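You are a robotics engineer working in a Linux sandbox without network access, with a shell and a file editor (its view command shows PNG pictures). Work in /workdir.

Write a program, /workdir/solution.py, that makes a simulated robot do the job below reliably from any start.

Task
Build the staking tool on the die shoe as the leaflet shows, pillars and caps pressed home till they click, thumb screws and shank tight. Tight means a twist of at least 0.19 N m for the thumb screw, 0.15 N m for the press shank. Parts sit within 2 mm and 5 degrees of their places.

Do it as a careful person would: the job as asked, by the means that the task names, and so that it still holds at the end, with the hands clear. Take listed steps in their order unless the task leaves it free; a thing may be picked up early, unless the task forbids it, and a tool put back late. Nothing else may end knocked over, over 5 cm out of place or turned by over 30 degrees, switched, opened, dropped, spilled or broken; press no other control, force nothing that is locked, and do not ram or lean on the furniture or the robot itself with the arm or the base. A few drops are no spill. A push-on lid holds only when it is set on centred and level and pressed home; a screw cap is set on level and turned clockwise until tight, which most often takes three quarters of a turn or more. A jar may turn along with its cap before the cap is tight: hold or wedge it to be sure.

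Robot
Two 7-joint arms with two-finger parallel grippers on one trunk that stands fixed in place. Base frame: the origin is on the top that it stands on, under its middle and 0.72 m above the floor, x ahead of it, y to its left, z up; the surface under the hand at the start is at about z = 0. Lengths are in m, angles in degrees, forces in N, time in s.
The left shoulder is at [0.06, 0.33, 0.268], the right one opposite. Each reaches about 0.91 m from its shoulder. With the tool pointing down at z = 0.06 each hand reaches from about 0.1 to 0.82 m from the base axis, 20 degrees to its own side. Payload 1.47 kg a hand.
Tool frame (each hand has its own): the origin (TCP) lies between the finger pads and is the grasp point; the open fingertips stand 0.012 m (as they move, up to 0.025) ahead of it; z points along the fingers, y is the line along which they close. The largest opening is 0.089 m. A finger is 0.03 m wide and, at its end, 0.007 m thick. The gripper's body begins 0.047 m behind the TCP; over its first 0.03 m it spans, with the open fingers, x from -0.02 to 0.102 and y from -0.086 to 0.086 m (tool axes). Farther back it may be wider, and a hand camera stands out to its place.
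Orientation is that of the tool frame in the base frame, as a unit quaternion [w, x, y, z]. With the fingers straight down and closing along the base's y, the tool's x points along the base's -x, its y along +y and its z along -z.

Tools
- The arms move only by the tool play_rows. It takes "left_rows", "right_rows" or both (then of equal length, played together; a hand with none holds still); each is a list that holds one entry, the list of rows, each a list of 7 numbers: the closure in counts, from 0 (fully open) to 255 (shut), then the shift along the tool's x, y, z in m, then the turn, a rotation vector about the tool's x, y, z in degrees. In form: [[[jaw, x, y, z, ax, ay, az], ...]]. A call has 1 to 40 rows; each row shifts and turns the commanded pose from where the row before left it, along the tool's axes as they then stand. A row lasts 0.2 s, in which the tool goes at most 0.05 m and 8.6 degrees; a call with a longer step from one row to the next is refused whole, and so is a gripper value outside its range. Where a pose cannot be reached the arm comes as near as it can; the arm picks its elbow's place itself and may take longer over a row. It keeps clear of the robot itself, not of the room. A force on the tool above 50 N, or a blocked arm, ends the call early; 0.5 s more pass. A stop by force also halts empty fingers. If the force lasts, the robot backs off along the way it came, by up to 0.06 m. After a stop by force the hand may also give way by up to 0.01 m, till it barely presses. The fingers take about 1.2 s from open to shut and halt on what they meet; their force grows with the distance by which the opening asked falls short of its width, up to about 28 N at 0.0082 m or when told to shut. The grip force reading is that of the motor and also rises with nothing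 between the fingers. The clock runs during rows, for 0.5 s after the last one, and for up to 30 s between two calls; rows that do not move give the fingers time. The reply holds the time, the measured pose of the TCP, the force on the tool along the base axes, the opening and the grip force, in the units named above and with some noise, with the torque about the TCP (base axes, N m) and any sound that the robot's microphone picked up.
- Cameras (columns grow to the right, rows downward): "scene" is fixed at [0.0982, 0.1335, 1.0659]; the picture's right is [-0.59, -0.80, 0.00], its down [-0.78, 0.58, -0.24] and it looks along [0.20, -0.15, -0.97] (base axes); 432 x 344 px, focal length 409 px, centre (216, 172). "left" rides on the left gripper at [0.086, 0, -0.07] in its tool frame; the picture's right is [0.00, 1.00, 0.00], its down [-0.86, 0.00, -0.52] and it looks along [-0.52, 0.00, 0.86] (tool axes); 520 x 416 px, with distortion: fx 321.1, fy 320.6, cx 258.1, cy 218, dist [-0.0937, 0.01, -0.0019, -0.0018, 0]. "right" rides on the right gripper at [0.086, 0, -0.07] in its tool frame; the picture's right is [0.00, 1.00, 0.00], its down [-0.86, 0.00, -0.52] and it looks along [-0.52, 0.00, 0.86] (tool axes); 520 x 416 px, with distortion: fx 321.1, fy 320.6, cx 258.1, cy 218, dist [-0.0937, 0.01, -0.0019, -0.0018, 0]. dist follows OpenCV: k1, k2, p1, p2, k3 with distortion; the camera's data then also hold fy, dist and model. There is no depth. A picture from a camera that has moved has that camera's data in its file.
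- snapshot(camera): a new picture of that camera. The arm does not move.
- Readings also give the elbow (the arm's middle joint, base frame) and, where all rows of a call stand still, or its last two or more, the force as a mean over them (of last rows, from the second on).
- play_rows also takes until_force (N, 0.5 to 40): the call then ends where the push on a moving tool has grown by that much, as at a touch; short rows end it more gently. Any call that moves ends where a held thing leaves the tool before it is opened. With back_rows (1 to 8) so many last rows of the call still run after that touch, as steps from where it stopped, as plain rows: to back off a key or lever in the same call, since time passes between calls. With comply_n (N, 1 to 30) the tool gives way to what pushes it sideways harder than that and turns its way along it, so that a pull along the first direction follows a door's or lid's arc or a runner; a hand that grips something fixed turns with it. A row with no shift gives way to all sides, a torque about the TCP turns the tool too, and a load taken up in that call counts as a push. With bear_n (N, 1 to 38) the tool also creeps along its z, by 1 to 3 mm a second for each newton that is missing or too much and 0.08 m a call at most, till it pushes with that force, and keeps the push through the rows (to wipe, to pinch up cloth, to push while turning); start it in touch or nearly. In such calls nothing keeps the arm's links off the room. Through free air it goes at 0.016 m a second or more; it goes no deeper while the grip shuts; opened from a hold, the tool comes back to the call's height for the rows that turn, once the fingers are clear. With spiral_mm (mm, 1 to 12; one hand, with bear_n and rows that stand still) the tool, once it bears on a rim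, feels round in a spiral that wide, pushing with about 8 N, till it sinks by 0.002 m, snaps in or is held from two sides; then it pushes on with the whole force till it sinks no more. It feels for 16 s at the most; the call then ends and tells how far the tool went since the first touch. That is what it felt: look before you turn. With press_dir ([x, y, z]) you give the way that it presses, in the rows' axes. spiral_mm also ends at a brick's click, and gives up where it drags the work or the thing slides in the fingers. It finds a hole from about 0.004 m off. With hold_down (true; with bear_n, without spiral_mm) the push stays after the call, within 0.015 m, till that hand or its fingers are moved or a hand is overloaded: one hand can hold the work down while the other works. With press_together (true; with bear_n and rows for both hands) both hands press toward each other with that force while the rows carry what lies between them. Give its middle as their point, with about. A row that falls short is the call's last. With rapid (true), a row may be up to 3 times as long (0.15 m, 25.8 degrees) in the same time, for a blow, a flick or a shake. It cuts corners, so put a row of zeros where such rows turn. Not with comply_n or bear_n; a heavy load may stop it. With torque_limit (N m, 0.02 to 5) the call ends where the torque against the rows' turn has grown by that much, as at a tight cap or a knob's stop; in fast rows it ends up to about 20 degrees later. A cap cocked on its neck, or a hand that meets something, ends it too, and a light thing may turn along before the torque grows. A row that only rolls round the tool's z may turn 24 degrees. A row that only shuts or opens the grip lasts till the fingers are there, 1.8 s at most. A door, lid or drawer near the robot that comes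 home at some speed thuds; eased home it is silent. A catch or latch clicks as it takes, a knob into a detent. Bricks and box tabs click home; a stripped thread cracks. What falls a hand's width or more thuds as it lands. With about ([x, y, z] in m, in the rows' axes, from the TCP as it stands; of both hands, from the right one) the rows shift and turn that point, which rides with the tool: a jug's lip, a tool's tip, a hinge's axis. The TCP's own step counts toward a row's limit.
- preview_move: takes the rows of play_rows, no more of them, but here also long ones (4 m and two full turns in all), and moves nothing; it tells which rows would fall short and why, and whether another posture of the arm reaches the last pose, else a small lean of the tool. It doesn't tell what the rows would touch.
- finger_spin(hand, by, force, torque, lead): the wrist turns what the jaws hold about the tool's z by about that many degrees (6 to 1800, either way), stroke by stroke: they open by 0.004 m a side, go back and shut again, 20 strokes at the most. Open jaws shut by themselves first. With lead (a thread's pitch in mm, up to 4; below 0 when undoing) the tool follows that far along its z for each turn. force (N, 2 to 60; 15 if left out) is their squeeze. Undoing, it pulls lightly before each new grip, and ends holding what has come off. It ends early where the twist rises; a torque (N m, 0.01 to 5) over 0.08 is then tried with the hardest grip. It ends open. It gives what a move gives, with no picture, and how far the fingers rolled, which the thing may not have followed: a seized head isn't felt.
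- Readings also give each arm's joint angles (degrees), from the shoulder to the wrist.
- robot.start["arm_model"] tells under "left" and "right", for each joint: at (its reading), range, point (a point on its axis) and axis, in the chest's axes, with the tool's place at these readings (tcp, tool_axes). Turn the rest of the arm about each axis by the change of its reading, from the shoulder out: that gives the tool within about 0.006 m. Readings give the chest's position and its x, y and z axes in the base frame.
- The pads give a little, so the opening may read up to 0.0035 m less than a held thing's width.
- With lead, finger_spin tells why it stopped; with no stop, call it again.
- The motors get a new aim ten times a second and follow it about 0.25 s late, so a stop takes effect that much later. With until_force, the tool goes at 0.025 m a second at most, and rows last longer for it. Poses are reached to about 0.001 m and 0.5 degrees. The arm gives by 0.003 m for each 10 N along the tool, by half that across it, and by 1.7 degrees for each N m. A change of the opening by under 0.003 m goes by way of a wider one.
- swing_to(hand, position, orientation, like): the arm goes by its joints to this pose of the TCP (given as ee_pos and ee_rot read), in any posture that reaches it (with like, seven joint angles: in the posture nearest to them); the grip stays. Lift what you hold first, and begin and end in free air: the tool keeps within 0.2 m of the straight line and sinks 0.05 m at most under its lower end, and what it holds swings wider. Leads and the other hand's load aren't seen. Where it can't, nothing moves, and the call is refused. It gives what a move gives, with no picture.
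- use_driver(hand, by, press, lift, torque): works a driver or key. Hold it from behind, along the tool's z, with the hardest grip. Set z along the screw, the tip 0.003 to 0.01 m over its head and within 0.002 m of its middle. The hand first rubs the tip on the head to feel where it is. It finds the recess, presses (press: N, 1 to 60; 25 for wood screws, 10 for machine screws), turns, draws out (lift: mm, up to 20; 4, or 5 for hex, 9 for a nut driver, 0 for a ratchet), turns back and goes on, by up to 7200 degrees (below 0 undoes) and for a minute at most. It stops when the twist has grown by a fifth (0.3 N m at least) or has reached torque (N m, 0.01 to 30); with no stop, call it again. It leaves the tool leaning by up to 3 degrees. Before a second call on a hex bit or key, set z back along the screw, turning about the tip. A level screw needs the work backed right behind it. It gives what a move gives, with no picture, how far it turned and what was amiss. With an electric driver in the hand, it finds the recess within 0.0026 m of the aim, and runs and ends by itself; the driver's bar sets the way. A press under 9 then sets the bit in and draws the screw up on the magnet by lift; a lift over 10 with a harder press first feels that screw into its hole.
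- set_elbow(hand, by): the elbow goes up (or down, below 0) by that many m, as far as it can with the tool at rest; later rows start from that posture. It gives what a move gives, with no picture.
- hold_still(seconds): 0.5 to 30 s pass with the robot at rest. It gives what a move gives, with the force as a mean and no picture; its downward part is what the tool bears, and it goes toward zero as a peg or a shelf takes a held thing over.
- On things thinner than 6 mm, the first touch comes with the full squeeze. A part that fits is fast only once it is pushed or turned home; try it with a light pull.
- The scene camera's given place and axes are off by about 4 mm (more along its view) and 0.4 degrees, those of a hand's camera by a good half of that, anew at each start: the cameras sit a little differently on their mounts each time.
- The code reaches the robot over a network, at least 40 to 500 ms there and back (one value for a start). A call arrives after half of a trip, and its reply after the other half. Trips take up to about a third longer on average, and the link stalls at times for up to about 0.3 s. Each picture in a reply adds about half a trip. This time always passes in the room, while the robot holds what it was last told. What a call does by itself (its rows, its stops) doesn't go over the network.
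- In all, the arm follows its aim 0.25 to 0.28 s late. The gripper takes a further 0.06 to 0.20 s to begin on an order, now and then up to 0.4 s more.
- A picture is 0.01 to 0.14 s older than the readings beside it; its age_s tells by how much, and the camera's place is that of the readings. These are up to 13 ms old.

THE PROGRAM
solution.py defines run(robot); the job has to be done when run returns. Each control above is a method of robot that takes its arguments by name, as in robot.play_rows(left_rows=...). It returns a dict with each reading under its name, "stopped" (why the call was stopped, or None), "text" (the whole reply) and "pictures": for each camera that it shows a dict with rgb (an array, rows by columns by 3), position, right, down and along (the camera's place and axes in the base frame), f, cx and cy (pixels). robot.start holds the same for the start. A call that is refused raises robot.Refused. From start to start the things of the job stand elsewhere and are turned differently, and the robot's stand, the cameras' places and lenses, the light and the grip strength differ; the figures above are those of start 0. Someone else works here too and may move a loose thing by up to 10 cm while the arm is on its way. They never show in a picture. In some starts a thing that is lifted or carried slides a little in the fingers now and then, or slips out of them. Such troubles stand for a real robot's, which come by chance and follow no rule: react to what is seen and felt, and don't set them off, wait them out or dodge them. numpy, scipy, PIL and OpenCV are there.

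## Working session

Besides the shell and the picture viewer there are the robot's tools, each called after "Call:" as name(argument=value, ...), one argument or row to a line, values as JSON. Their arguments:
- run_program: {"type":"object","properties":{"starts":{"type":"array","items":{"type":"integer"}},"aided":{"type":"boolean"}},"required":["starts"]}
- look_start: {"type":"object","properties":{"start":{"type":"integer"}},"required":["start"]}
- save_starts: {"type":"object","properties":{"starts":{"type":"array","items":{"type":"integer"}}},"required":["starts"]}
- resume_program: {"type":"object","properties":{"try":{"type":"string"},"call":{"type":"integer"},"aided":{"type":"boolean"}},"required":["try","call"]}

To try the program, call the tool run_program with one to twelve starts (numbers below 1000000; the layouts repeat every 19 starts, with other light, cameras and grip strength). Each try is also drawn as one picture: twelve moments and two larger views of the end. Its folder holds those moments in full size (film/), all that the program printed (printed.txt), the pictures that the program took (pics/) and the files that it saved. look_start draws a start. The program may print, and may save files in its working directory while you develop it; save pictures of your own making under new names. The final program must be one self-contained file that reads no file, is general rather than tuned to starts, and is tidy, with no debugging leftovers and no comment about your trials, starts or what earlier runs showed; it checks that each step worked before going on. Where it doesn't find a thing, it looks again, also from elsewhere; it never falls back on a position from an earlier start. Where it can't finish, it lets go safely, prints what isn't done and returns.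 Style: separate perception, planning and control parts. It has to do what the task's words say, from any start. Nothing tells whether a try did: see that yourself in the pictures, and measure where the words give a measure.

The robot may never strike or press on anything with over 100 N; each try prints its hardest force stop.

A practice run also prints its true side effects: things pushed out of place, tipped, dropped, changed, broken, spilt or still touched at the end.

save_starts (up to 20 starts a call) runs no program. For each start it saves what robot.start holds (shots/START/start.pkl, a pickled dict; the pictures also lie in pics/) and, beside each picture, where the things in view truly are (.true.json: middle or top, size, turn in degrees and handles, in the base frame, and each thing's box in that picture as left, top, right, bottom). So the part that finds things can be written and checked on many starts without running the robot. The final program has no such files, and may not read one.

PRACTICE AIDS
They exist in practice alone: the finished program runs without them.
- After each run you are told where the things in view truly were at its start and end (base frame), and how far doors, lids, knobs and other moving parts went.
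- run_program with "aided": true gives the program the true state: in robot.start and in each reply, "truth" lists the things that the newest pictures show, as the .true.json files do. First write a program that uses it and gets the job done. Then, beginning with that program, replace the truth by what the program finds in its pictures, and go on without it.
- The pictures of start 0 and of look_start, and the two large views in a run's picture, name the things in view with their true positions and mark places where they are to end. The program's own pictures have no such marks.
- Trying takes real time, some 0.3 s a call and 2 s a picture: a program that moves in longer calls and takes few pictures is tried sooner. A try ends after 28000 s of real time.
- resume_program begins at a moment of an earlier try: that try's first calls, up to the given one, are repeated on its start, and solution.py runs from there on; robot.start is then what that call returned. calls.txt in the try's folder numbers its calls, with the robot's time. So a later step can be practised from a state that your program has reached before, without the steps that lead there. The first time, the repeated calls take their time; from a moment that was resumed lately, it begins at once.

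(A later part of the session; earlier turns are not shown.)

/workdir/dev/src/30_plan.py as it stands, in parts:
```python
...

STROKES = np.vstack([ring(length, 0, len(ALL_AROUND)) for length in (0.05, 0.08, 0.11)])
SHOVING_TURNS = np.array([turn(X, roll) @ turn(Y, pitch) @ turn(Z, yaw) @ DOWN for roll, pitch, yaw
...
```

```bash
cd /workdir; cat dev/src/40_control.py dev/src/50_job.py
```

```text
# ==================================================================================================
# Control
# ==================================================================================================

class Mishap(Exception):
    """Something went wrong from which the job may recover."""


class Dropped(Mishap):
    """The part has left the hand."""


class Link:
    """Passes calls to the robot, and keeps its latest readings and what it has heard."""

    def __init__(self, robot):
        self.robot, self.readings, self.sounds = robot, dict(robot.start), []
        self._last_call = time.monotonic()

    def keep_alive(self):
        """Breaks a long silence, so that the connection stays up while the program computes."""
        if time.monotonic() - self._last_call > 20:
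            self.call("hold_still", seconds=0.5)

    def call(self, control, **arguments):
        try:
            reply = getattr(self.robot, control)(**arguments)
        except self.robot.Refused as refusal:
            raise Mishap(f"the robot refused: {refusal}") from refusal
        self._last_call = time.monotonic()
        self.readings.update(reply)
        self.sounds += (reply.get("heard") or "").replace(",", " ").split()
        return reply


class Arm:
    """One arm with its gripper and camera. It keeps track of the pose that it was last told to take."""

    def __init__(self, link, side):
        self.link, self.side = link, side
        self.chain = Chain(link.readings, side)
        self.camera = Camera(link.readings["pictures"][side])
        self._aim, self._jaw = self._measured(), 0

    def _reading(self, name):
        return self.link.readings[f"{self.side}_{name}"]

    def _measured(self):
        w, x, y, z = self._reading("ee_rot")
        return pose(Rotation.from_quat([x, y, z, w]).as_matrix(), self._reading("ee_pos"))

    @property
    def frame(self):
        return shift(self.camera.bias) @ self._measured()

    @property
    def aim(self):
        return shift(self.camera.bias) @ self._aim

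    @property
    def posture(self):
        return np.radians(self._reading("joint angles"))

    @property
    def opening(self):
        return self._reading("opening")

    @property
    def holding(self):
        return self._jaw == 255 and self.opening > 2 * MM

    def solids(self):
        corners = transform(self.frame, hand_corners(hand_boxes(self.opening)))
        return self.chain.links(self.posture) + [Solid(box) for box in corners]

    def _check(self, reply):
        """Raises if a move was cut short, upon which the arm aims at where it is."""
        if reply["stopped"]:
            self._aim = self._measured()
            raise (Dropped if "left the tool" in reply["stopped"] else Mishap)(reply["stopped"])

    def _play(self, rows, **options):
        return self.link.call("play_rows", **{f"{self.side}_rows": [rows]}, **options)

    def _rows(self, goal, step):
        """The frames along the straight way to a goal, and the rows that lead from one to the next."""
        twist = twist_between(self._aim, shift(-self.camera.bias) @ goal)
        count = int(1 + max(np.linalg.norm(twist[:3]) / step, np.degrees(np.linalg.norm(twist[3:])) / 6))
        frames = nudge(self._aim, np.linspace(0 * twist, twist, count + 1))
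        steps = [twist_between(np.eye(4), inverse(a) @ b) for a, b in zip(frames, frames[1:])]
        return frames, [[self._jaw, *change[:3].tolist(), *np.degrees(change[3:]).tolist()] for change in steps]

    def can_move(self, goal):
        reply = self.link.call("preview_move", **{f"{self.side}_rows": [self._rows(goal, 0.04)[1]]})
        return "fall short" not in reply["text"]

    def move(self, goal, step=0.025, until_force=None):
        """Goes straight to a pose. Returns whether a touch of the given force ended the move early."""
        frames, rows = self._rows(goal, step)
        way = unit(origin(frames[-1]) - origin(frames[0]))
        for first in range(0, len(rows), 40):
            reply = self._play(rows[first:first + 40], **{"until_force": until_force} if until_force else {})
            if "as much as was asked" in (reply["stopped"] or ""):
                nearest = frames[np.linalg.norm(origin(frames) - origin(self._measured()), axis=1).argmin()]
                self._aim = shift(way * (way @ (origin(self._measured()) - origin(nearest)))) @ nearest
                return True
            self._check(reply)
        self._aim = frames[-1]
        return False

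    def rise(self, height):
        self.move(shift(height * Z) @ self.aim)

    def ease_up(self, height, force):
        """Lifts what sticks with a steady pull, for as long as it keeps coming. Returns whether it came up."""
        heights = [self.frame[2, 3]]
        while heights[-1] < heights[0] + height:
            if len(heights) > 12 and heights[-1] - heights[-12] < 0.4 * MM:
                return False
            self.rise((force + self._reading("force")[2]) * 0.2 * MM)
            self.link.call("hold_still", seconds=4)
            heights.append(self.frame[2, 3])
        return True

    def push(self, goal, force, step):
        """Goes on toward a pose while each touch still gives way. Returns whether it ends in touch."""
        while True:
            before = origin(self.aim)
            touched = self.move(goal, step, force)
            if not touched or np.linalg.norm(origin(self.aim) - before) < 0.8 * MM:
                return touched

    def swing(self, reach):
        """Goes to a nearby pose by the joints or, where the robot finds no way, in a straight line."""
        goal = shift(-self.camera.bias) @ reach.frame
        x, y, z, w = Rotation.from_matrix(goal[:3, :3]).as_quat().tolist()
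        try:
            reply = self.link.call("swing_to", hand=self.side, position=origin(goal).tolist(), orientation=[w, x, y, z],
                                   like=np.degrees(reach.posture).tolist())
        except Mishap:
            if not self.can_move(reach.frame):
                raise
            self.move(reach.frame)
        else:
            self._check(reply)
            self._aim = goal

    def set_opening(self, opening):
        """Moves the fingers; at 0 they squeeze what is between them."""
        jaw = int(np.clip(round(255 * (1 - opening / FULL_OPENING)), 0, 255))
        if jaw != self._jaw:
            self._jaw = jaw
            self._check(self._play([[jaw, 0, 0, 0, 0, 0, 0]]))

    def spin(self, degrees, lead, torque):
        """Turns a threaded part between the fingers, which end open. Returns whether it met the torque."""
        reply = self.link.call("finger_spin", hand=self.side, by=degrees, force=25, torque=torque,
                               lead=float(np.sign(degrees) * lead / MM))
        self._aim, self._jaw = self._measured(), int(255 * (1 - self.opening / FULL_OPENING))
        return "twist" in (reply["stopped"] or "")



# ==================================================================================================
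# The job
# ==================================================================================================

@dataclass(frozen=True)
class Step:
    """A part's place in the tool, in millimetres along the shoe and above the table.

    foot is where its lower end comes to rest and entry where that first meets its hole or pin. deck is
    the surface around it, and leeway how far above its place it may be let go. touch is the force
    with which to feel for the entry. A threaded part is then screwed down by travel.
    """
    shape: Shape
    offset: float
    foot: float
    entry: float
    deck: float
    leeway: float = 0
    touch: float = 5
    clicks: bool = False
    lead: float = 0
    travel: float = 0


def both(shape, offset, **place):
    return [Step(shape, side * offset, **place) for side in (-1, 1)]


LOWER_STEPS = [*both(DOWEL, 23, foot=4, entry=20, deck=20, leeway=8),
               Step(ANVIL, 0, foot=20, entry=34, deck=20, leeway=3),
               *both(POST, 47, foot=4, entry=20, deck=20, leeway=8),
               *both(PILLAR, 72, foot=4, entry=20, deck=20, leeway=6, clicks=True),
               *both(SPRING, 72, foot=20, entry=96, deck=20, leeway=40),
               Step(PLATE, 0, foot=68, entry=96, deck=62),
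               *both(PUNCH, 7, foot=44, entry=80, deck=80, leeway=20, touch=2.5),
               Step(BACKING, 0, foot=80, entry=88, deck=80)]
SCREW_STEPS = both(SCREW, 33, foot=79.4, entry=96, deck=96, leeway=6, touch=3.5, lead=1, travel=4.4)
SHANK_STEP = Step(SHANK, 0, foot=96.3, entry=96.3, deck=96, lead=1.5, travel=7.3)
CAP_STEPS = both(CAP, 72, foot=87, entry=96, deck=80, leeway=2, clicks=True)

PARTS = {BACKING: 1, PLATE: 1, SPRING: 2, ANVIL: 1, SCREW: 2, POST: 2, CAP: 2, PILLAR: 2, SHANK: 1, PUNCH: 2, DOWEL: 2}
PECKS = np.vstack([np.zeros(3), ring(1.3 * MM, 0, 6), ring(2.6 * MM, 0, 10)])
TIGHTENING_TORQUE = 0.3
CLICK_FORCE, PULL = 38, 10
TOLERANCE = 1.7 * MM


class Unfinished(Exception):
    """The job cannot go on."""


class Workcell:
    """The two arms over the table, of which one works while the other is parked."""

    def __init__(self, robot):
        self.link = Link(robot)
        self.scene = Scene(self.link.keep_alive)
        self.arms = {side: Arm(self.link, side) for side in ("left", "right")}
        self.planner = Planner({side: arm.chain for side, arm in self.arms.items()}, self.scene)
        self.trunk = trunk_solids(arm.chain.shoulder for arm in self.arms.values())
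        self.arm = self.arms["left"]

    def postures(self, *sides):
        return {side: self.arms[side].posture for side in sides or self.arms}

    def park(self, arm):
        park = self.planner.parks[arm.side]
        if np.linalg.norm(origin(arm.frame) - origin(park.frame)) > 0.08:
            self._cross(arm, park, None)

    def travel(self, reach, load=None):
        """Brings an arm to the clear air over a pose, and makes it the working one."""
        self.arm = self.arms[reach.side]
        for arm in self.arms.values():
            if arm is not self.arm:
                self.park(arm)
        self._cross(self.arm, reach, load)

    def descend(self, reach):
        """Brings the empty hand to a pose from above, feeling its way. Returns the arm."""
        self.travel(reach)
        if self.arm.move(reach.frame, 5 * MM, until_force=5) and self.arm.aim[2, 3] > reach.frame[2, 3] + 2 * MM:
            self.planner.failed.append(reach)
            raise Mishap("the hand met something on its way down")
        return self.arm

    def _cross(self, arm, reach, load):
        start = Reach(0, arm.side, arm.aim, arm.posture, arm.opening)
        route = self.planner.route(start, reach, load) or self.planner.escape(start, reach, load)
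        try:
            if not route:
                raise Mishap("there is no clear way")
            if route[0].frame[2, 3] > arm.aim[2, 3] + 2 * MM:
                arm.move(route[0].frame)
            if not load and reach.opening < arm.opening:
                arm.set_opening(reach.opening)
            for stop in route[1:]:
                arm.swing(stop)
            if not load:
                arm.set_opening(reach.opening)
            if route[-1].frame[2, 3] > reach.frame[2, 3] + 2 * MM and not arm.can_move(reach.frame):
                raise Mishap("the pose is out of reach")
        except Dropped:
            raise
        except Mishap:
            self.planner.failed.append(reach)
            raise

    def snapshot(self):
        picture = self.link.call("snapshot", camera=self.arm.side)["pictures"][self.arm.side]
        return View(picture, self.arm.camera, self.trunk + [solid for arm in self.arms.values() for solid in arm.solids()])

    def look(self, point, distance, tilt, count=1, sides=()):
        """Up to count views of a point, from different directions."""
        views = []
        for _ in range(count + 3):
            reach = self.planner.view(point, distance, tilt, self.postures(*sides), [origin(view.frame) for view in views])
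            if reach is None:
                break
            try:
                self.travel(reach)
            except Mishap as mishap:
                print(f"No view from there: {mishap}")
                continue
            views.append(self.snapshot())
            if len(views) == count:
                break
        if not views:
            raise Mishap("no camera gets a view of it")
        return views

    def scan(self, xs, ys, distance, tilt=0, jitter=0):
        """Views of a grid of points on the table, each by the arm on its side."""
        views = []
        for number, y in enumerate(sorted(ys, reverse=self.arm.side == "left")):
            for x in xs[::(-1) ** number]:
                point = np.array([x, y, 0]) + jitter * self.scene.rng.uniform(-1, 1, 3) * [1, 1, 0]
                for leaflet in self.scene.all_of(LEAFLET):
                    low, high = leaflet.bounds()
                    if low[1] < point[1] < high[1]:
                        point[0] = min(point[0], low[0] - 0.05)
                with contextlib.suppress(Mishap):
                    views += self.look(point, distance, tilt, sides=["left" if y > 0 else "right"])
        return views


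class Job:
    """Finds the parts and builds them into the tool, step by step."""

    def __init__(self, robot):
        self.cell = Workcell(robot)
        self.scene, self.planner = self.cell.scene, self.cell.planner
        self.fitted, self.visits = {}, Counter()
        self.load = None
        self.tasks = ([(self.fit, step) for step in LOWER_STEPS + SCREW_STEPS]
                      + [(self.fasten, step) for step in SCREW_STEPS[::-1]]
                      + [(self.fit, SHANK_STEP), (self.fasten, SHANK_STEP)]
                      + [(self.fit, step) for step in CAP_STEPS])

    def run(self):
        try:
            self.explore()
            self.clear_shoe()
            while self.tasks:
                task, step = self.tasks[0]
                task(step)
                print(f"Done: {task.__name__} the {step.shape.name}")
                self.tasks.pop(0)
        except (Unfinished, Mishap) as reason:
            print(f"Stopped: {reason}. Not done: "
                  + ", ".join(f"{task.__name__} the {step.shape.name}" for task, step in self.tasks))
        self.withdraw()

    def persist(self, attempt, step, tries):
        """Repeats an attempt at a step, recovering from its mishaps. Returns whether it worked in the end."""
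        for _ in range(tries):
            try:
                if attempt(step):
                    return True
            except Mishap as mishap:
                self.recover(mishap, step.shape)
        return False

    # ---------------------------------------------------------------------------------------------- finding

    def explore(self):
        """Finds the fixtures from high up, calibrates the cameras on them and takes stock of the parts."""
        for jitter in (0, 0.06, 0.1):
< truncated lines 355-365 >
...p):
                views += self.cell.look(self.scene.all_of(SHOE)[0].position, 0.23, 30, count=3, sides=[side])
        self.scene.take_stock(views, {BACKING: 1, PLATE: 1}, TABLE)
        self.scene.calibrate(views)
        self.scene.take_stock(views, PARTS, TABLE)
        self.scene.update_clutter(views)

    def search(self, shape, near=None):
        """Looks for the missing parts of a shape about a point, or else all over the table."""
        if near is None:
            views = self.cell.scan((0.15, 0.35, 0.55), np.linspace(-0.55, 0.55, 6), 0.3, tilt=15, jitter=0.05)
        else:
            views = self.cell.look(near * [1, 1, 0], 0.3, 25, count=3)
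        self.scene.review(views)
        self.scene.take_stock(views, {shape: PARTS[shape]}, TABLE if near is None else around(near, 0.25))
        self.scene.update_clutter(views)

    def revisit(self, part):
        """Finds a loose part anew. Returns whether it was near enough to be seen well."""
        try:
            views = self.cell.look(part.position, 0.22, 25, count=2)
        except Mishap:
            self.scene.loose.remove(part)
            raise
        moved = self.scene.relocate(part, views)
        if moved is None:
            self.search(part.shape, part.position)
            return False
        self.scene.update_clutter(views)
        self.visits[part] += moved < 0.04
        return moved < 0.04

    def locate(self, shape):
        """A loose part of this shape, just seen from close by. One that eludes the hand is taken for a mistake."""
        shoe, surveys = self.scene.all_of(SHOE)[0], 0
        for _ in range(12):
            known = [part for part in self.scene.loose if part.shape is shape]
            if not known:
                if surveys == 3:
                    break
                if surveys:
                    self.scene.phantoms.clear()
                self.search(shape)
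                surveys += 1
                continue
            part = min(known, key=lambda part: self.visits[part] + np.linalg.norm(part.position - shoe.position))
            if self.visits[part] == 4:
                self.scene.dismiss(part)
            elif self.revisit(part):
                return part
        raise Unfinished(f"no {shape.name} is to be found")

    # ---------------------------------------------------------------------------------------------- handling

    def pick(self, part, plan):
        """Takes a part up, and notes how it sits in the hand."""
        arm = self.cell.descend(plan.pick)
        part.frame = plan.pick.frame @ inverse(plan.grip.tool)
        fit = self.scene.track(part, self.cell.snapshot(), ON_SURFACE)
        seen = fit.frame if fit.quality > CONVINCING else part.frame
        if fit.merit < -0.3 or np.linalg.norm(origin(seen) - part.position) > 3.5 * MM:
            raise Mishap("it is no longer between the fingers")
        held = inverse(plan.grip.tool)
        held[[0, 2], 3] = (inverse(arm.frame) @ seen)[[0, 2], 3]
        arm.set_opening(0)
        if not plan.grip.width - 4 * MM < arm.opening < plan.grip.width + 3 * MM:
            self.planner.failed.append(plan.pick)
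            raise Mishap("the fingers didn't close on it as expected")
        self.scene.loose.remove(part)
        self.load = Thing(part.shape, held)
        pull = part.shape.weight + PULL
        if arm.move(shift(0.02 * Z) @ arm.aim, 2 * MM, until_force=pull) and not arm.ease_up(0.02, pull):
            self.load = None
            self.scene.loose.append(part)
            self.planner.failed.append(plan.pick)
            raise Mishap("it is stuck")

    def carry(self, place, goal, height):
        """Brings the load this high over a goal frame."""
        self.cell.travel(place, self.load)
        if self.cell.arm.move(shift(height * Z) @ goal @ inverse(self.load.frame), 5 * MM, until_force=6):
            raise Mishap("it met something on its way down")

    def sight(self, goal):
        """Looks how the load sits in the hand by now. Returns the tool's frame that puts it at a goal frame."""
        arm = self.cell.arm
        if not arm.holding:
            raise Dropped("the hand is empty")
        part = Thing(self.load.shape, arm.frame @ self.load.frame)
        fit = self.scene.track(part, self.cell.snapshot(), slip_freedom(self.load, arm.frame, arm.opening))
        self.load.frame = inverse(arm.frame) @ fit.frame
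        return goal @ inverse(self.load.frame)

    def let_go(self, opening):
        """Opens the fingers and draws them up clear of the part."""
        arm, top = self.cell.arm, Thing(self.load.shape, self.cell.arm.aim @ self.load.frame).bounds()[1, 2]
        arm.set_opening(opening)
        self.load = None
        arm.rise(top + 0.03 - lowest(arm.aim, hand_boxes(opening)[:1]))

    def set_down(self, place, goal):
        """Puts the load down on the mat."""
        shape = self.load.shape
        self.carry(place, goal, 12 * MM)
        tool = self.sight(goal)
        self.cell.arm.move(shift(5 * MM * Z) @ tool)
        self.cell.arm.move(shift(-5 * MM * Z) @ tool, 1 * MM, until_force=3)
        self.let_go(place.opening)
        self.scene.loose.append(Thing(shape, goal))

    def shove(self, part):
        """Pushes a part out into the open with the shut fingers."""
        found = self.planner.shove(part, self.cell.postures())
        if found is None:
            raise Mishap("there is no way to grip it or to push it")
        reach, stroke = found
        arm = self.cell.descend(reach)
        self.planner.failed.append(reach)
        arm.push(shift(stroke) @ reach.frame, 3 + part.shape.weight, 1 * MM)
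        self.scene.loose.remove(part)
        self.scene.loose.append(Thing(part.shape, shift(origin(arm.aim) - origin(reach.frame)) @ part.frame))
        arm.move(shift(-6 * MM * unit(stroke)) @ arm.aim)

    def restage(self, part, direct):
        """Moves a part to the open mat if there is no direct transfer, or only an awkward one. Returns whether it did."""
        if direct and direct.pick.cost < AWKWARD:
            return False
        plan = self.planner.restaging(part, self.cell.arm.side)
        if direct and (plan is None or plan.pick.cost > direct.pick.cost - 2):
            plan = direct
        if plan is None or (plan.pick.cost > AWKWARD and self.visits[part] % 2 == 0):
            self.shove(part)
        elif plan is not direct:
            self.pick(part, plan)
            self.set_down(plan.place, plan.place.frame @ inverse(plan.grip.tool))
        else:
            return False
        return True

    def insert(self, step, seat, place, drop):
        """Feels the load into its seat, down to the height for letting go. Returns how high it is then."""
        arm, entry = self.cell.arm, (step.entry - step.foot) * MM
        for peck in PECKS:
            home = shift(peck) @ self.sight(seat)
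            if angle_between(home[:3, 2], place.frame[:3, 2]) > 15:
                break
            arm.move(shift((entry + 4 * MM) * Z) @ home)
            arm.push(shift((entry - 7 * MM) * Z) @ home, step.touch, step.touch / 5 * MM)
            if arm.aim[2, 3] - home[2, 3] < max(entry - 4 * MM, 2.5 * MM):
                arm.push(shift((drop if drop > MM else -5 * MM) * Z) @ home, 6, 2 * MM)
                return arm.aim[2, 3] - home[2, 3]
            arm.rise(7 * MM)
        raise Mishap("it doesn't go in")

    def press(self, part, force, slack=0):
        """Presses on a part with the fingertips. Returns whether it is at its height, or by the slack below."""
        opening = PILLAR.size[0] + 5.5 * MM if part.shape is SPRING else 0
        reach = self.planner.above(part, 0, opening, self.cell.postures())
        if reach is None:
            raise Mishap("it is out of reach")
        self.cell.travel(reach)
        arm, deepest = self.cell.arm, shift(-(4 * MM + slack) * Z) @ reach.frame
        if arm.move(deepest, 3 * MM, until_force=4):
            arm.move(shift(-force / 3 * MM * Z) @ deepest, 1 * MM, until_force=force)
        height = arm.frame[2, 3] - reach.frame[2, 3]
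        arm.rise(0.03)
        return -TOLERANCE - slack < height < TOLERANCE

    def turn_head(self, step, degrees):
        """Turns a threaded part by its head while that makes headway. Returns whether it met the torque."""
        opening = step.shape.size[0] + 13 * MM
        reach = self.planner.above(self.fitted[step], 11 * MM, opening, self.cell.postures())
        if reach is None:
            raise Mishap("it is out of reach")
        arm, tight = self.cell.descend(reach), False
        while not tight and abs(arm.frame[2, 3] - reach.frame[2, 3]) < (step.travel + 3) * MM:
            before = arm.frame[2, 3]
            tight = arm.spin(degrees, step.lead * MM, TIGHTENING_TORQUE)
            if abs(before - arm.frame[2, 3]) < 0.7 * step.lead * MM:
                break
        arm.set_opening(opening)
        arm.rise(0.04)
        return tight

    def recover(self, mishap, shape):
        """Gets the hand free and clear after a mishap, and finds a part that it has lost."""
        for _ in range(3):
            print(f"Trouble with the {shape.name}: {mishap}")
            arm = self.cell.arm
            try:
                if self.load and arm.holding:
                    self.put_away()
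                elif self.load:
                    self.load = None
                    self.search(shape, origin(arm.frame))
                elif arm.holding:
                    arm.set_opening(arm.opening + 6 * MM)
                return
            except Mishap as again:
                mishap = again
        if self.load:
            self.let_go(self.cell.arm.opening + 10 * MM)

    def put_away(self):
        """Puts the load down on the open mat, as upright as the present grip allows."""
        found = self.planner.put_down(self.load, self.cell.arm.side, origin(self.cell.arm.frame))
        if found is None:
            raise Mishap("there is no room to put it down")
        self.set_down(found, found.frame @ self.load.frame)

    def withdraw(self):
        for arm in self.cell.arms.values():
            try:
                self.cell.park(arm)
            except Mishap as mishap:
                print(f"The {arm.side} arm stays where it is: {mishap}")

    # ---------------------------------------------------------------------------------------------- the steps

    def clear_shoe(self):
        """Moves the parts that lie close beside the shoe into the open, before the tool grows in the way."""
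        outline = cKDTree(self.scene.all_of(SHOE)[0].cloud())
        for _ in range(8):
            close = [part for part in self.scene.loose if outline.query(part.cloud())[0].min() < 14 * MM and self.visits[part] < 2]
            if not close:
                break
            try:
                if self.revisit(close[0]):
                    self.restage(close[0], None)
            except Mishap as mishap:
                self.recover(mishap, close[0].shape)
        self.visits.clear()

    def seat(self, step, host):
        frame = self.scene.all_of(host)[0].frame @ shift(step.offset * MM * X)
        frame[2, 3] = step.foot * MM + step.shape.size[2] / 2
        return frame

    def berth(self, step):
        yaws = ALL_AROUND if isinstance(step.shape, Turned) else (0, 180)
        return Berth(self.seat(step, BACKING if step.lead else SHOE), yaws, step.deck * MM, step.leeway * MM,
                     axial=step is SHANK_STEP)

    def fit(self, step):
        """Brings a part to its place and makes sure that it sits there."""
        if not self.persist(self.bring, step, 16):
            raise Unfinished(f"the {step.shape.name} doesn't get to its place")

    def bring(self, step):
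        """One attempt at fitting a part. Returns whether it sits in its place."""
        if step not in self.fitted:
            if step.lead:
                self.measure_backing()
            part, berth = self.locate(step.shape), self.berth(step)
            plan = self.planner.transfer(part, berth, self.cell.arm.side)
            if self.restage(part, plan):
                return False
            self.pick(part, plan)
            if self.mount(step, berth, plan):
                return True
        if self.press_home(step):
            return True
        self.scene.take_out(self.fitted.pop(step))
        return False

    def mount(self, step, berth, plan):
        """Puts the load in its place. Returns whether it was felt, heard and seen to arrive there."""
        arm, sounds = self.cell.arm, self.cell.link.sounds
        sounds.clear()
        seat = shift(-plan.drop * Z) @ plan.place.frame @ inverse(plan.grip.tool)
        self.carry(plan.place, seat, (step.entry - step.foot + 12) * MM)
        height = self.insert(step, seat, plan.place, plan.drop)
        if step is SHANK_STEP:
            arm.spin(240, step.lead * MM, TIGHTENING_TORQUE)
        part = self.fitted[step] = Thing(step.shape, berth.frame)
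        self.scene.built.append(part)
        self.let_go(plan.place.opening)
        seen = self.scene.settle(part, [self.cell.snapshot()], UP_AND_DOWN, 2 * MM)
        return (max(abs(height), abs(seen.frame[2, 3] - part.position[2])) < 1.5 * MM and seen.quality > CONVINCING
                and ("snap" in sounds or not step.clicks) and step.shape is not BACKING)

    def press_home(self, step):
        """Presses on a part in its place. Returns whether it sits right."""
        if not self.press(self.fitted[step], CLICK_FORCE if step.clicks else 10, step.travel * MM):
            return False
        return step.shape is not BACKING or self.measure_backing() < TOLERANCE

    def measure_backing(self):
        """Notes where the backing plate lies. Returns how far its holes are from the threads below."""
        backing = self.scene.all_of(BACKING)[0]
        views = self.cell.look(backing.position, 0.17, 25, count=2)
        backing.frame = self.scene.settle(backing, views, ON_SURFACE, 2 * MM).frame
        return max(np.linalg.norm(origin(self.seat(step, BACKING) - self.seat(step, SHOE))) for step in SCREW_STEPS)

    def fasten(self, step):
        """Screws a threaded part down until it is tight. One that won't go down is undone and set in anew."""
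        for _ in range(3):
            if self.persist(self.tighten, step, 2):
                return
            self.persist(lambda step: not self.turn_head(step, -1800), step, 2)
            self.scene.take_out(self.fitted.pop(step))
            self.fit(step)
        raise Unfinished(f"the {step.shape.name} doesn't get tight")

    def tighten(self, step):
        """Returns whether the part ends tight and all the way down."""
        part = self.fitted[step]
        part.frame = self.seat(step, SHOE if step.shape is SCREW else BACKING)
        if not self.turn_head(step, 1800):
            return False
        part.frame = shift(-step.travel * MM * Z) @ part.frame
        return self.press(part, 5)


def run(robot):
    Job(robot).run()
```

```bash
cd /workdir; sed -i 's/for length in (0.05, 0.08, 0.11)/for length in (0.05, 0.1, 0.15)/' dev/src/30_plan.py; cat tmp/c10.py; cat tmp/c9.py; cat dev/src/15_body.py; cat tmp/x_park.py
```

```text
import sys,glob,re; sys.path.insert(0,'dev')
from off import *
np.set_printoptions(precision=0)
for run in sys.argv[1:]:
    with open(f'runs/{run}/log.pkl','rb') as f:
        i=0; last={}
        while True:
            try: n,k,r=pickle.load(f)
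            except EOFError: break
            last.update(r)
            if i==0: ch={s:Chain(r,s) for s in ('left','right')}
            if n=='preview_move' and 'body' in r['text']:
                s='left' if 'left_rows' in k else 'right'; R=reach_of(last,s); fr=R.frame
                m=re.search(r'\(row (\d+): ([^;]*); short by ([\d.]+) m and ([\d.]+) deg',r['text'])
                for row in k[s+'_rows'][0][:int(m[1])]: prev=fr; fr=fr@nudge(np.eye(4),np.r_[row[1:4],np.radians(row[4:])])
                fr=shift(float(m[3])*unit(origin(prev)-origin(fr)))@fr
                d=lambda P:np.linalg.norm(transform(fr,np.array(P,float).reshape(-1,3)*MM)[:,:2]-[.06,.33],axis=1).min()*1000
                q=ch[s].solve(fr[None],R.posture[None])[0][0]
                print(i,origin(fr)*1000,'z',fr[:3,2]*100,'x',fr[:3,0]*100,'op%.0f'%(R.opening*1000),'ax',np.array([d([0,0,z]) for z in (0,-50,-100,-150,-250)]),'side %.0f cam %.0f'%(d([[0,45,-50],[0,-45,-50]]),d([90,0,-78])),'spine',(ch[s].spine(q)[1:4]*1000).round().tolist())
            i+=1
import sys,glob; sys.path.insert(0,'dev')
from off import *
np.set_printoptions(precision=0)
for run in sys.argv[1:]:
    with open(f'runs/{run}/log.pkl','rb') as f:
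        i=0; last={}; hist=[]; c=0
        while c<7:
            try: n,k,r=pickle.load(f)
            except EOFError: break
            last.update(r)
            if n=='swing_to':
                hist.append('%d %s like %s got %s t%.1f'%(i,k['hand'][0],np.array(k['like']),np.array(last[k['hand']+'_joint angles']),r['time_s']))
                if k['like'][0]<-150 and k['hand']=='left': print('\n'.join(hist[-4:])); print(); c+=1
            i+=1

# ==================================================================================================
# The robot's own shape
# ==================================================================================================

DOWN = pose(np.diag([-1.0, 1, -1]))
COLUMN_HEIGHT, ELBOW_HEIGHT = 0.318, 0.6
FULL_OPENING = 0.089
PAD_HALF_WIDTH, PAD_LENGTH = 14 * MM, 36 * MM
CAMERA_IN_TOOL = pose(np.array([[0, 1, 0], [-0.855, 0, -0.5187], [-0.5187, 0, 0.855]]).T, [0.086, 0, -0.07])


def tip_reach(opening):
    """How far the fingertips stand ahead of the TCP; the linkage carries them forward as they shut."""
    return np.sqrt(0.055 ** 2 - (0.0355 - (FULL_OPENING - opening) / 2) ** 2) - 0.030


def hand_boxes(opening):
    """The hand as boxes in the tool frame, rows of (low corner, high corner), from the fingertips back.

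    The hand is alike on both sides of its xz plane, so one finger stands for both.
    """
    inner, tip = opening / 2 / MM, tip_reach(opening) / MM
    return np.array([((-15, inner, tip - 12), (15, inner + 7, tip)),
                     ((-15, inner, tip - 38), (15, inner + 11, tip - 12)),
                     ((-16, inner, tip - 56), (16, inner + 19, tip - 38)),
                     ((-18, -inner, -80), (18, min(inner + 54, 87), tip - 54)),
                     ((-22, -56, -80), (36, 56, -47)), ((-40, -56, -160), (42, 56, -77)),
                     ((70, -17, -105), (116, 17, -62)), ((36, -17, -135), (100, 17, -95))]) * MM


def hand_corners(boxes):
    """The corners of each box, and of its mirror image."""
    corners = np.array([box_corners(*box.T) for box in boxes])
    return np.concatenate([corners, corners * [1, -1, 1]])


def trunk_solids(shoulders, height=COLUMN_HEIGHT):
    """The columns at the shoulders, and the foot and bracket of the post between them."""
    columns = [np.vstack([ring(0.069, 0), ring(0.069, height)]) + shoulder * [1, 1, 0] for shoulder in shoulders]
    post = [np.vstack([ring(0.058, 0), ring(0.058, 0.06)]), box_corners((-0.1, 0.065), (-0.028, 0.028), (0.06, 0.105))]
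    return [Solid(corners) for corners in columns + post]


class Chain:
    """The kinematics of one arm, for many postures at once. Joint angles are in radians."""

    LINK_RADII = np.array([0.075, 0.07, 0.055, 0.05])
    STRAIGHT_ELBOW, FOLDED_ELBOW = np.radians([23, 165])
    AGILITY = np.array([1, 1, 0.35, 1, 1, 1, 1])

    def __init__(self, start, side):
        model, chest = start["arm_model"][side], np.array(start["chest position"])
        self.reference, self.limits = np.radians(model["at"]), np.radians(model["range"])
        self.pivots, self.axes = np.array(model["point"]) + chest, unit(np.array(model["axis"]))
        self.tool = pose(np.array(model["tool_axes"]).T, np.array(model["tcp"]) + chest)
        self.shoulder = self.pivots[1]
        self.crosses = np.cross(np.eye(3), self.axes[:, None])

    def forward(self, postures):
        """The tool's frames, and the joints' pivots and axes."""
        angles = (postures - self.reference)[..., None, None]
        turns = np.eye(3) + np.sin(angles) * self.crosses + (1 - np.cos(angles)) * (self.crosses @ self.crosses)
        moves = pose(turns, self.pivots - (turns @ self.pivots[..., None])[..., 0])
        frames = np.stack(list(itertools.accumulate(np.moveaxis(moves, -3, 0), np.matmul)), axis=-3)
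        pivots = (frames[..., :3, :3] @ self.pivots[..., None])[..., 0] + origin(frames)
        return frames[..., -1, :, :] @ self.tool, pivots, (frames[..., :3, :3] @ self.axes[..., None])[..., 0]

    def upright(self, frames):
        """Elbow-up postures that face the frames, from which to solve for them."""
        heading = transform(frames, -0.25 * Z[None])[:, 0] - self.shoulder
        postures = np.tile([0, 0, 0, 2, 0, 1.14, 0], (len(frames), 1))
        postures[:, 0] = np.arctan2(heading[:, 1], heading[:, 0]) * np.sign(self.axes[0, 2])
        tools, _, axes = self.forward(postures)
        error = Rotation.from_matrix(frames[:, :3, :3] @ np.swapaxes(tools[:, :3, :3], 1, 2)).as_quat(canonical=True)
        postures[:, 6] = 2 * np.arctan2((error[:, :3] * axes[:, 6]).sum(axis=1), error[:, 3])
        return postures

    def solve(self, frames, postures):
        """Postures near the given ones that bring the tool to the frames, and whether they do."""
        for _ in range(30):
            tools, pivots, axes = self.forward(postures)
            turns = Rotation.from_matrix(frames[:, :3, :3] @ np.swapaxes(tools[:, :3, :3], 1, 2)).as_rotvec()
            misses = np.c_[origin(frames) - origin(tools), 0.3 * turns]
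            if np.abs(misses).max() < 0.2 * MM:
                break
            slopes = np.dstack([np.cross(axes, origin(tools)[:, None] - pivots), 0.3 * axes]) * self.AGILITY[:, None]
            normal = np.swapaxes(slopes, 1, 2) @ slopes + 1e-4 * np.eye(6)
            steps = (slopes @ np.linalg.solve(normal, misses[..., None]))[..., 0] * self.AGILITY
            postures = postures + steps / np.maximum(1, np.abs(steps).max(axis=1, keepdims=True) / 0.25)
        return (postures + np.pi) % (2 * np.pi) - np.pi, np.abs(misses).max(axis=1) < MM

    def spine(self, postures):
        """Points along the arm from the shoulder to the back of the hand, joined by its links."""
        tool, pivots, _ = self.forward(postures)
        back = transform(tool, np.array([[0, 0, -0.26], [0, 0, -0.16]]))
        return np.concatenate([pivots[..., [1, 3, 5], :], back], axis=-2)

    def links(self, posture):
        """The arm as solids."""
        ball = np.vstack([np.eye(3), -np.eye(3), unit(box_corners(*[(-1, 1)] * 3))])
        spine = self.spine(posture)
        return [Solid(np.vstack([a + radius * ball, b + radius * ball]))
                for a, b, radius in zip(spine, spine[1:], self.LINK_RADII)]
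def _long(arm, goals, jaw=255):
    frames = [arm._aim] + list(goals)
    steps = [twist_between(np.eye(4), inverse(a) @ b) for a, b in zip(frames, frames[1:])]
    rows = [[jaw, *c[:3].tolist(), *np.degrees(c[3:]).tolist()] for c in steps]
    return _J['rec']._r.preview_move(**{arm.side + '_rows': [rows]})['text']


def experiment(job):
    cell, P = job.cell, job.planner
    out = []
    for side, other in (('right', 'left'), ('left', 'right')):
        cell.park(cell.arms[other]); cell.park(cell.arms[side])
        say('parked', np.degrees(cell.arms[other].posture), np.degrees(cell.arms[side].posture))
        arm = cell.arms[side]; sg = 1 if side == 'right' else -1
        cell.travel(P.readies[side]._replace(opening=0)); arm.move(P.readies[side].frame)
        say('ready', np.degrees(arm.posture))
        fr = shift(arm.chain.shoulder + [0.33, 0.33 * sg, 0.05]) @ turn(Z, -135 * sg) @ DOWN
        arm.swing(Reach(0, side, fr, arm.chain.solve(fr[None], arm.chain.upright(fr[None]))[0][0], 0))
        base = cell.arms[other].chain.shoulder * [1, 1, 0]
        rng = np.random.default_rng(1)
        for n in range(700 if side == 'right' else 200):
            az = np.radians(rng.uniform(-110, 45)); u = np.array([np.cos(az), sg * np.sin(az), 0])
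            lean = rng.uniform(0, 55); la = sg * az + rng.normal() * 0.8
            R = turn(np.array([-np.sin(la), np.cos(la), 0]), lean) @ turn(Z, 180 + 65 * sg + rng.uniform(-140, 140)) @ DOWN
            h = rng.choice([0.03, 0.03, 0.14]); jaw = int(rng.choice([255, 190]))
            goals = [shift(base + r * u + h * Z) @ R for r in np.arange(0.26, 0.039, -0.02)]
            try: text = _long(arm, goals, jaw)
            except Exception as e: text = 'EXC %s' % e
            out.append(('cross', side, jaw, h, np.array(goals), text, cell.arms[other].posture, arm.posture))
        pickle.dump(out, open('probe.pkl', 'wb'))
```

```bash
cd /workdir; cat dev/hook.py; ls runs | tr '\n' ' '
```

```text
# ---- development tracing -------------------------------------------------------------------------
import sys, pickle, time, traceback, os, resource
np.set_printoptions(precision=1, suppress=True, linewidth=200)
_J = {}


class Rec:
    def __init__(s, robot):
        s._r = robot; s.start = robot.start; s.Refused = robot.Refused; s.n = 0; s.t = 0; s.truth = []
        s._f = open('log.pkl', 'wb'); s._dump('start', {}, robot.start)

    def _dump(s, n, k, rep):
        pickle.dump((n, k, rep), s._f); s._f.flush()

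    def __getattr__(s, n):
        f = getattr(s._r, n)

        def g(**k):
            try: rep = f(**k)
            except s.Refused as e: say('      REFUSED', n, e, np.array(k.get('position', 0)) * 1000, np.array(k.get('like', 0)), 'from', np.degrees(_J['job'].cell.arms[k.get('hand', 'left')].posture)); raise
            s.n += 1; s.t = rep.get('time_s', s.t); out = dict(rep)
            if n == 'snapshot':
                s.truth = rep.get('truth', []); j = _J['job']; sc = j.scene
                out['state'] = dict(things=[(t.shape.name, t.frame.copy(), kind) for kind in ('fixtures', 'built', 'loose') for t in getattr(sc, kind)],
                                    cams={a.side: (a.camera.mount.copy(), a.camera.bias.copy()) for a in j.cell.arms.values()},
                                    clutter=np.packbits(sc.clutter.full), load=j.load and (j.load.shape.name, j.load.frame.copy()))
            if rep.get('heard'): say('      heard', rep['heard'])
            if any('out of reach' in key for key in rep): say('      OUT OF REACH', n)
            if n == 'finger_spin': say('      spin', k['by'], rep['stopped'], rep.get('fingers rolled'), 'z %.1f' % (rep[k['hand'] + '_ee_pos'][2] * 1000), 'w', rep[k['hand'] + '_opening'])
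            s._dump(n, k, out); return rep
        return g


def say(*a):
    r = _J['rec']; print('[%d %.0fs c%.0f]' % (r.n, r.t, time.process_time()), *a)


def _vs(shape, frame):
    ts = [t for t in _J['rec'].truth if t['name'] == shape.name]
    if not ts: return ''
    t = min(ts, key=lambda t: np.linalg.norm(np.array(t['centre']) - origin(frame)))
    return 'est-true %s tilt %.0f/%s' % ((origin(frame) - t['centre']) * 1000, angle_between(frame[:3, 2], Z), t['tilt'])


def _wrap(cls, name, show):
    f = getattr(cls, name)

    def g(*a, **k):
        r = f(*a, **k)
        try: text = show(r, *a, **k)
        except Exception as e: text = 'show failed %r' % e
        if text: say('   ', name, text)
        return r
    setattr(cls, name, g)


def _reach(r): return '%s c%.1f lean%.0f op%.0f q%s' % (r.side[0], r.cost, angle_between(r.frame[:3, 2], -Z), r.opening * 1000, np.degrees(r.posture).round().astype(int))
def _th(t): return '%s%s t%.0f' % (t.shape.name.split()[-1], (t.position[:3] * 1000).round().astype(int), angle_between(t.axis, Z))
_wrap(Scene, 'find_fixtures', lambda r, s, v: ' '.join(_th(t) + ' y%.1f' % np.degrees(np.arctan2(t.frame[1, 0], t.frame[0, 0])) for t in s.fixtures))
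_wrap(Scene, 'calibrate', lambda r, s, v: ' '.join(_th(t) for t in s.fixtures) + str([np.r_[twist_between(np.eye(4), a.camera.mount), a.camera.bias] * np.repeat([1000, 57.3, 1000], 3) for a in _J['job'].cell.arms.values()]))
_wrap(Scene, 'take_stock', lambda r, s, v, w, reg: '%d views: ' % len(v) + ' '.join(_th(t) for t in s.loose if t.shape in w))
_wrap(Scene, 'relocate', lambda r, s, p, v: '%s moved %s %s' % (_th(p), r and round(r * 1000, 1), _vs(p.shape, p.frame)))
_wrap(Scene, 'settle', lambda r, s, t, v, f, reach: '%s m%.2f q%.2f d%s r%.1f %s' % (t.shape.name.split()[-1], r.merit, r.quality, (origin(r.frame) - t.position) * 1000, angle_between(r.frame[:3, 2], t.axis), _vs(t.shape, r.frame)))
_wrap(Scene, 'track', lambda r, s, t, v, f: '%s q%.2f d%s r%.1f %s' % (t.shape.name.split()[-1], r.quality, (origin(r.frame) - t.position) * 1000, angle_between(r.frame[:3, 2], t.axis), _vs(t.shape, r.frame)))
_wrap(Planner, 'transfer', lambda r, s, p, b, a, *x: r and 'cost %.1f grip c%.1f tip%s drop%.1f | %s | %s' % (r.cost, r.grip.cost, transform(r.grip.tool, tip_reach(r.grip.width) * Z[None])[0][[0, 2]] * 1000, r.drop * 1000, _reach(r.pick), _reach(r.place)) or 'NONE')
_wrap(Planner, 'shove', lambda r, s, p, po: r and '%s stroke %s' % (_reach(r[0]), r[1] * 1000) or 'NONE')
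_wrap(Job, 'pick', lambda r, s, p, plan: 'opening %.1f of %.1f' % (s.cell.arm.opening * 1000, plan.grip.width * 1000))
_wrap(Arm, 'push', lambda r, s, goal, *a: 'touched %s short by %.1f F%s' % (r, (s.aim[2, 3] - goal[2, 3]) * 1000, np.array(s._reading('force'))))
_wrap(Job, 'insert', lambda r, *a: 'height %.1f' % (r * 1000))
_wrap(Job, 'press', lambda r, s, p, f, *a: 'force %s ok %s height %.1f' % (f, r, (s.cell.arm.frame[2, 3] - 0.03 - tip_reach(s.cell.arm.opening) - p.bounds()[1, 2]) * 1000))
_wrap(Job, 'measure_backing', lambda r, s: 'off %.1f' % (r * 1000))


def _resume(robot):
    """RESUME = (run, call, tasks done): the job as it stood at that call of that run"""
    run, call, done = RESUME
    log = []
    with open('/workdir/runs/%s/log.pkl' % run, 'rb') as f:
        while len(log) <= call: log.append(pickle.load(f))
    start = dict(log[0][2]); start.update({k: v for k, v in robot.start.items() if k != 'pictures'})
    start['arm_model'], start['chest position'] = log[0][2]['arm_model'], log[0][2]['chest position']
    rec = _J['rec'] = Rec(type('R', (), {'start': start, 'Refused': robot.Refused, '__getattr__': lambda s, n: getattr(robot, n)})())
    job = _J['job'] = Job(rec)
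    for n, k, r in log:
        if n == 'snapshot': job.cell.arms[k['camera']].camera.balance(r['pictures'][k['camera']]['rgb']); state = r['state']; job.cell.arm = job.cell.arms[k['camera']]
    shapes = {s.name: s for s in list(PARTS) + [SHOE, RACK, LEAFLET]}
    for n, f, kind in state['things']: getattr(job.scene, kind).append(Thing(shapes[n], f.copy()))
    for side, arm in job.cell.arms.items():
        arm.camera.mount, arm.camera.bias = state['cams'][side]
        arm._jaw = 255 if start[side + '_finger_force'] > 15 else int(255 * (1 - arm.opening / FULL_OPENING))
    full = job.scene.clutter.full
    if 'clutter' in state: full[:] = np.unpackbits(state['clutter'])[:full.size].reshape(full.shape) > 0
    if state.get('load'): job.load = Thing(shapes[state['load'][0]], state['load'][1])
    for (task, step), thing in zip([t for t in job.tasks if t[0].__name__ == 'fit'], job.scene.built): job.fitted[step] = thing
    del job.tasks[:done]
    job.explore = lambda: None
    return job


def run(robot):
    real = sys.stdout
    sys.stdout = open('out.txt', 'w', buffering=1)
    if 'RESUME' in globals(): job = _resume(robot)
    else: _J['rec'] = Rec(robot); job = _J['job'] = Job(_J['rec'])
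    try:
        globals().get('experiment', lambda job: job.run())(job)
    except Exception:
        traceback.print_exc(file=sys.stdout); traceback.print_exc(limit=-2, file=real)
    say('end; rss MB', resource.getrusage(resource.RUSAGE_SELF).ru_maxrss // 1024)
    sys.stdout = real
    print('left', len(job.tasks), 'troubles', open('out.txt').read().count('Trouble'))
002_start1 003_start0 004_start0 005_start0 006_start0 007_start1 007_start16 007_start2 007_start3 007_start5 007_start6 008_start0 008_start16 008_start2 008_start5 008_start6 009_start2 009_start3 010_start1 010_start2 010_start3 010_start4 010_start5 011_start0 011_start1 011_start17 011_start5 012_start0 012_start1 012_start17 012_start2 012_start5 012_start6 013_start0 013_start1 013_start17 013_start2 013_start5 014_start0 014_start1 014_start10 014_start12 014_start17 014_start2 014_start3 014_start4 015_start12 015_start2 016_start17 017_start17 018_start17 019_start17 020_start17 021_start17 022_start11 022_start12 022_start13 022_start17 022_start6 022_start7 022_start8 022_start9 023_start12 023_start14 023_start15 023_start16 023_start17 023_start18 023_start3 023_start6 024_start16 025_start16 026_start16 027_start10 027_start12 027_start14 027_start17 027_start18 027_start2 027_start4 027_start6 
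```

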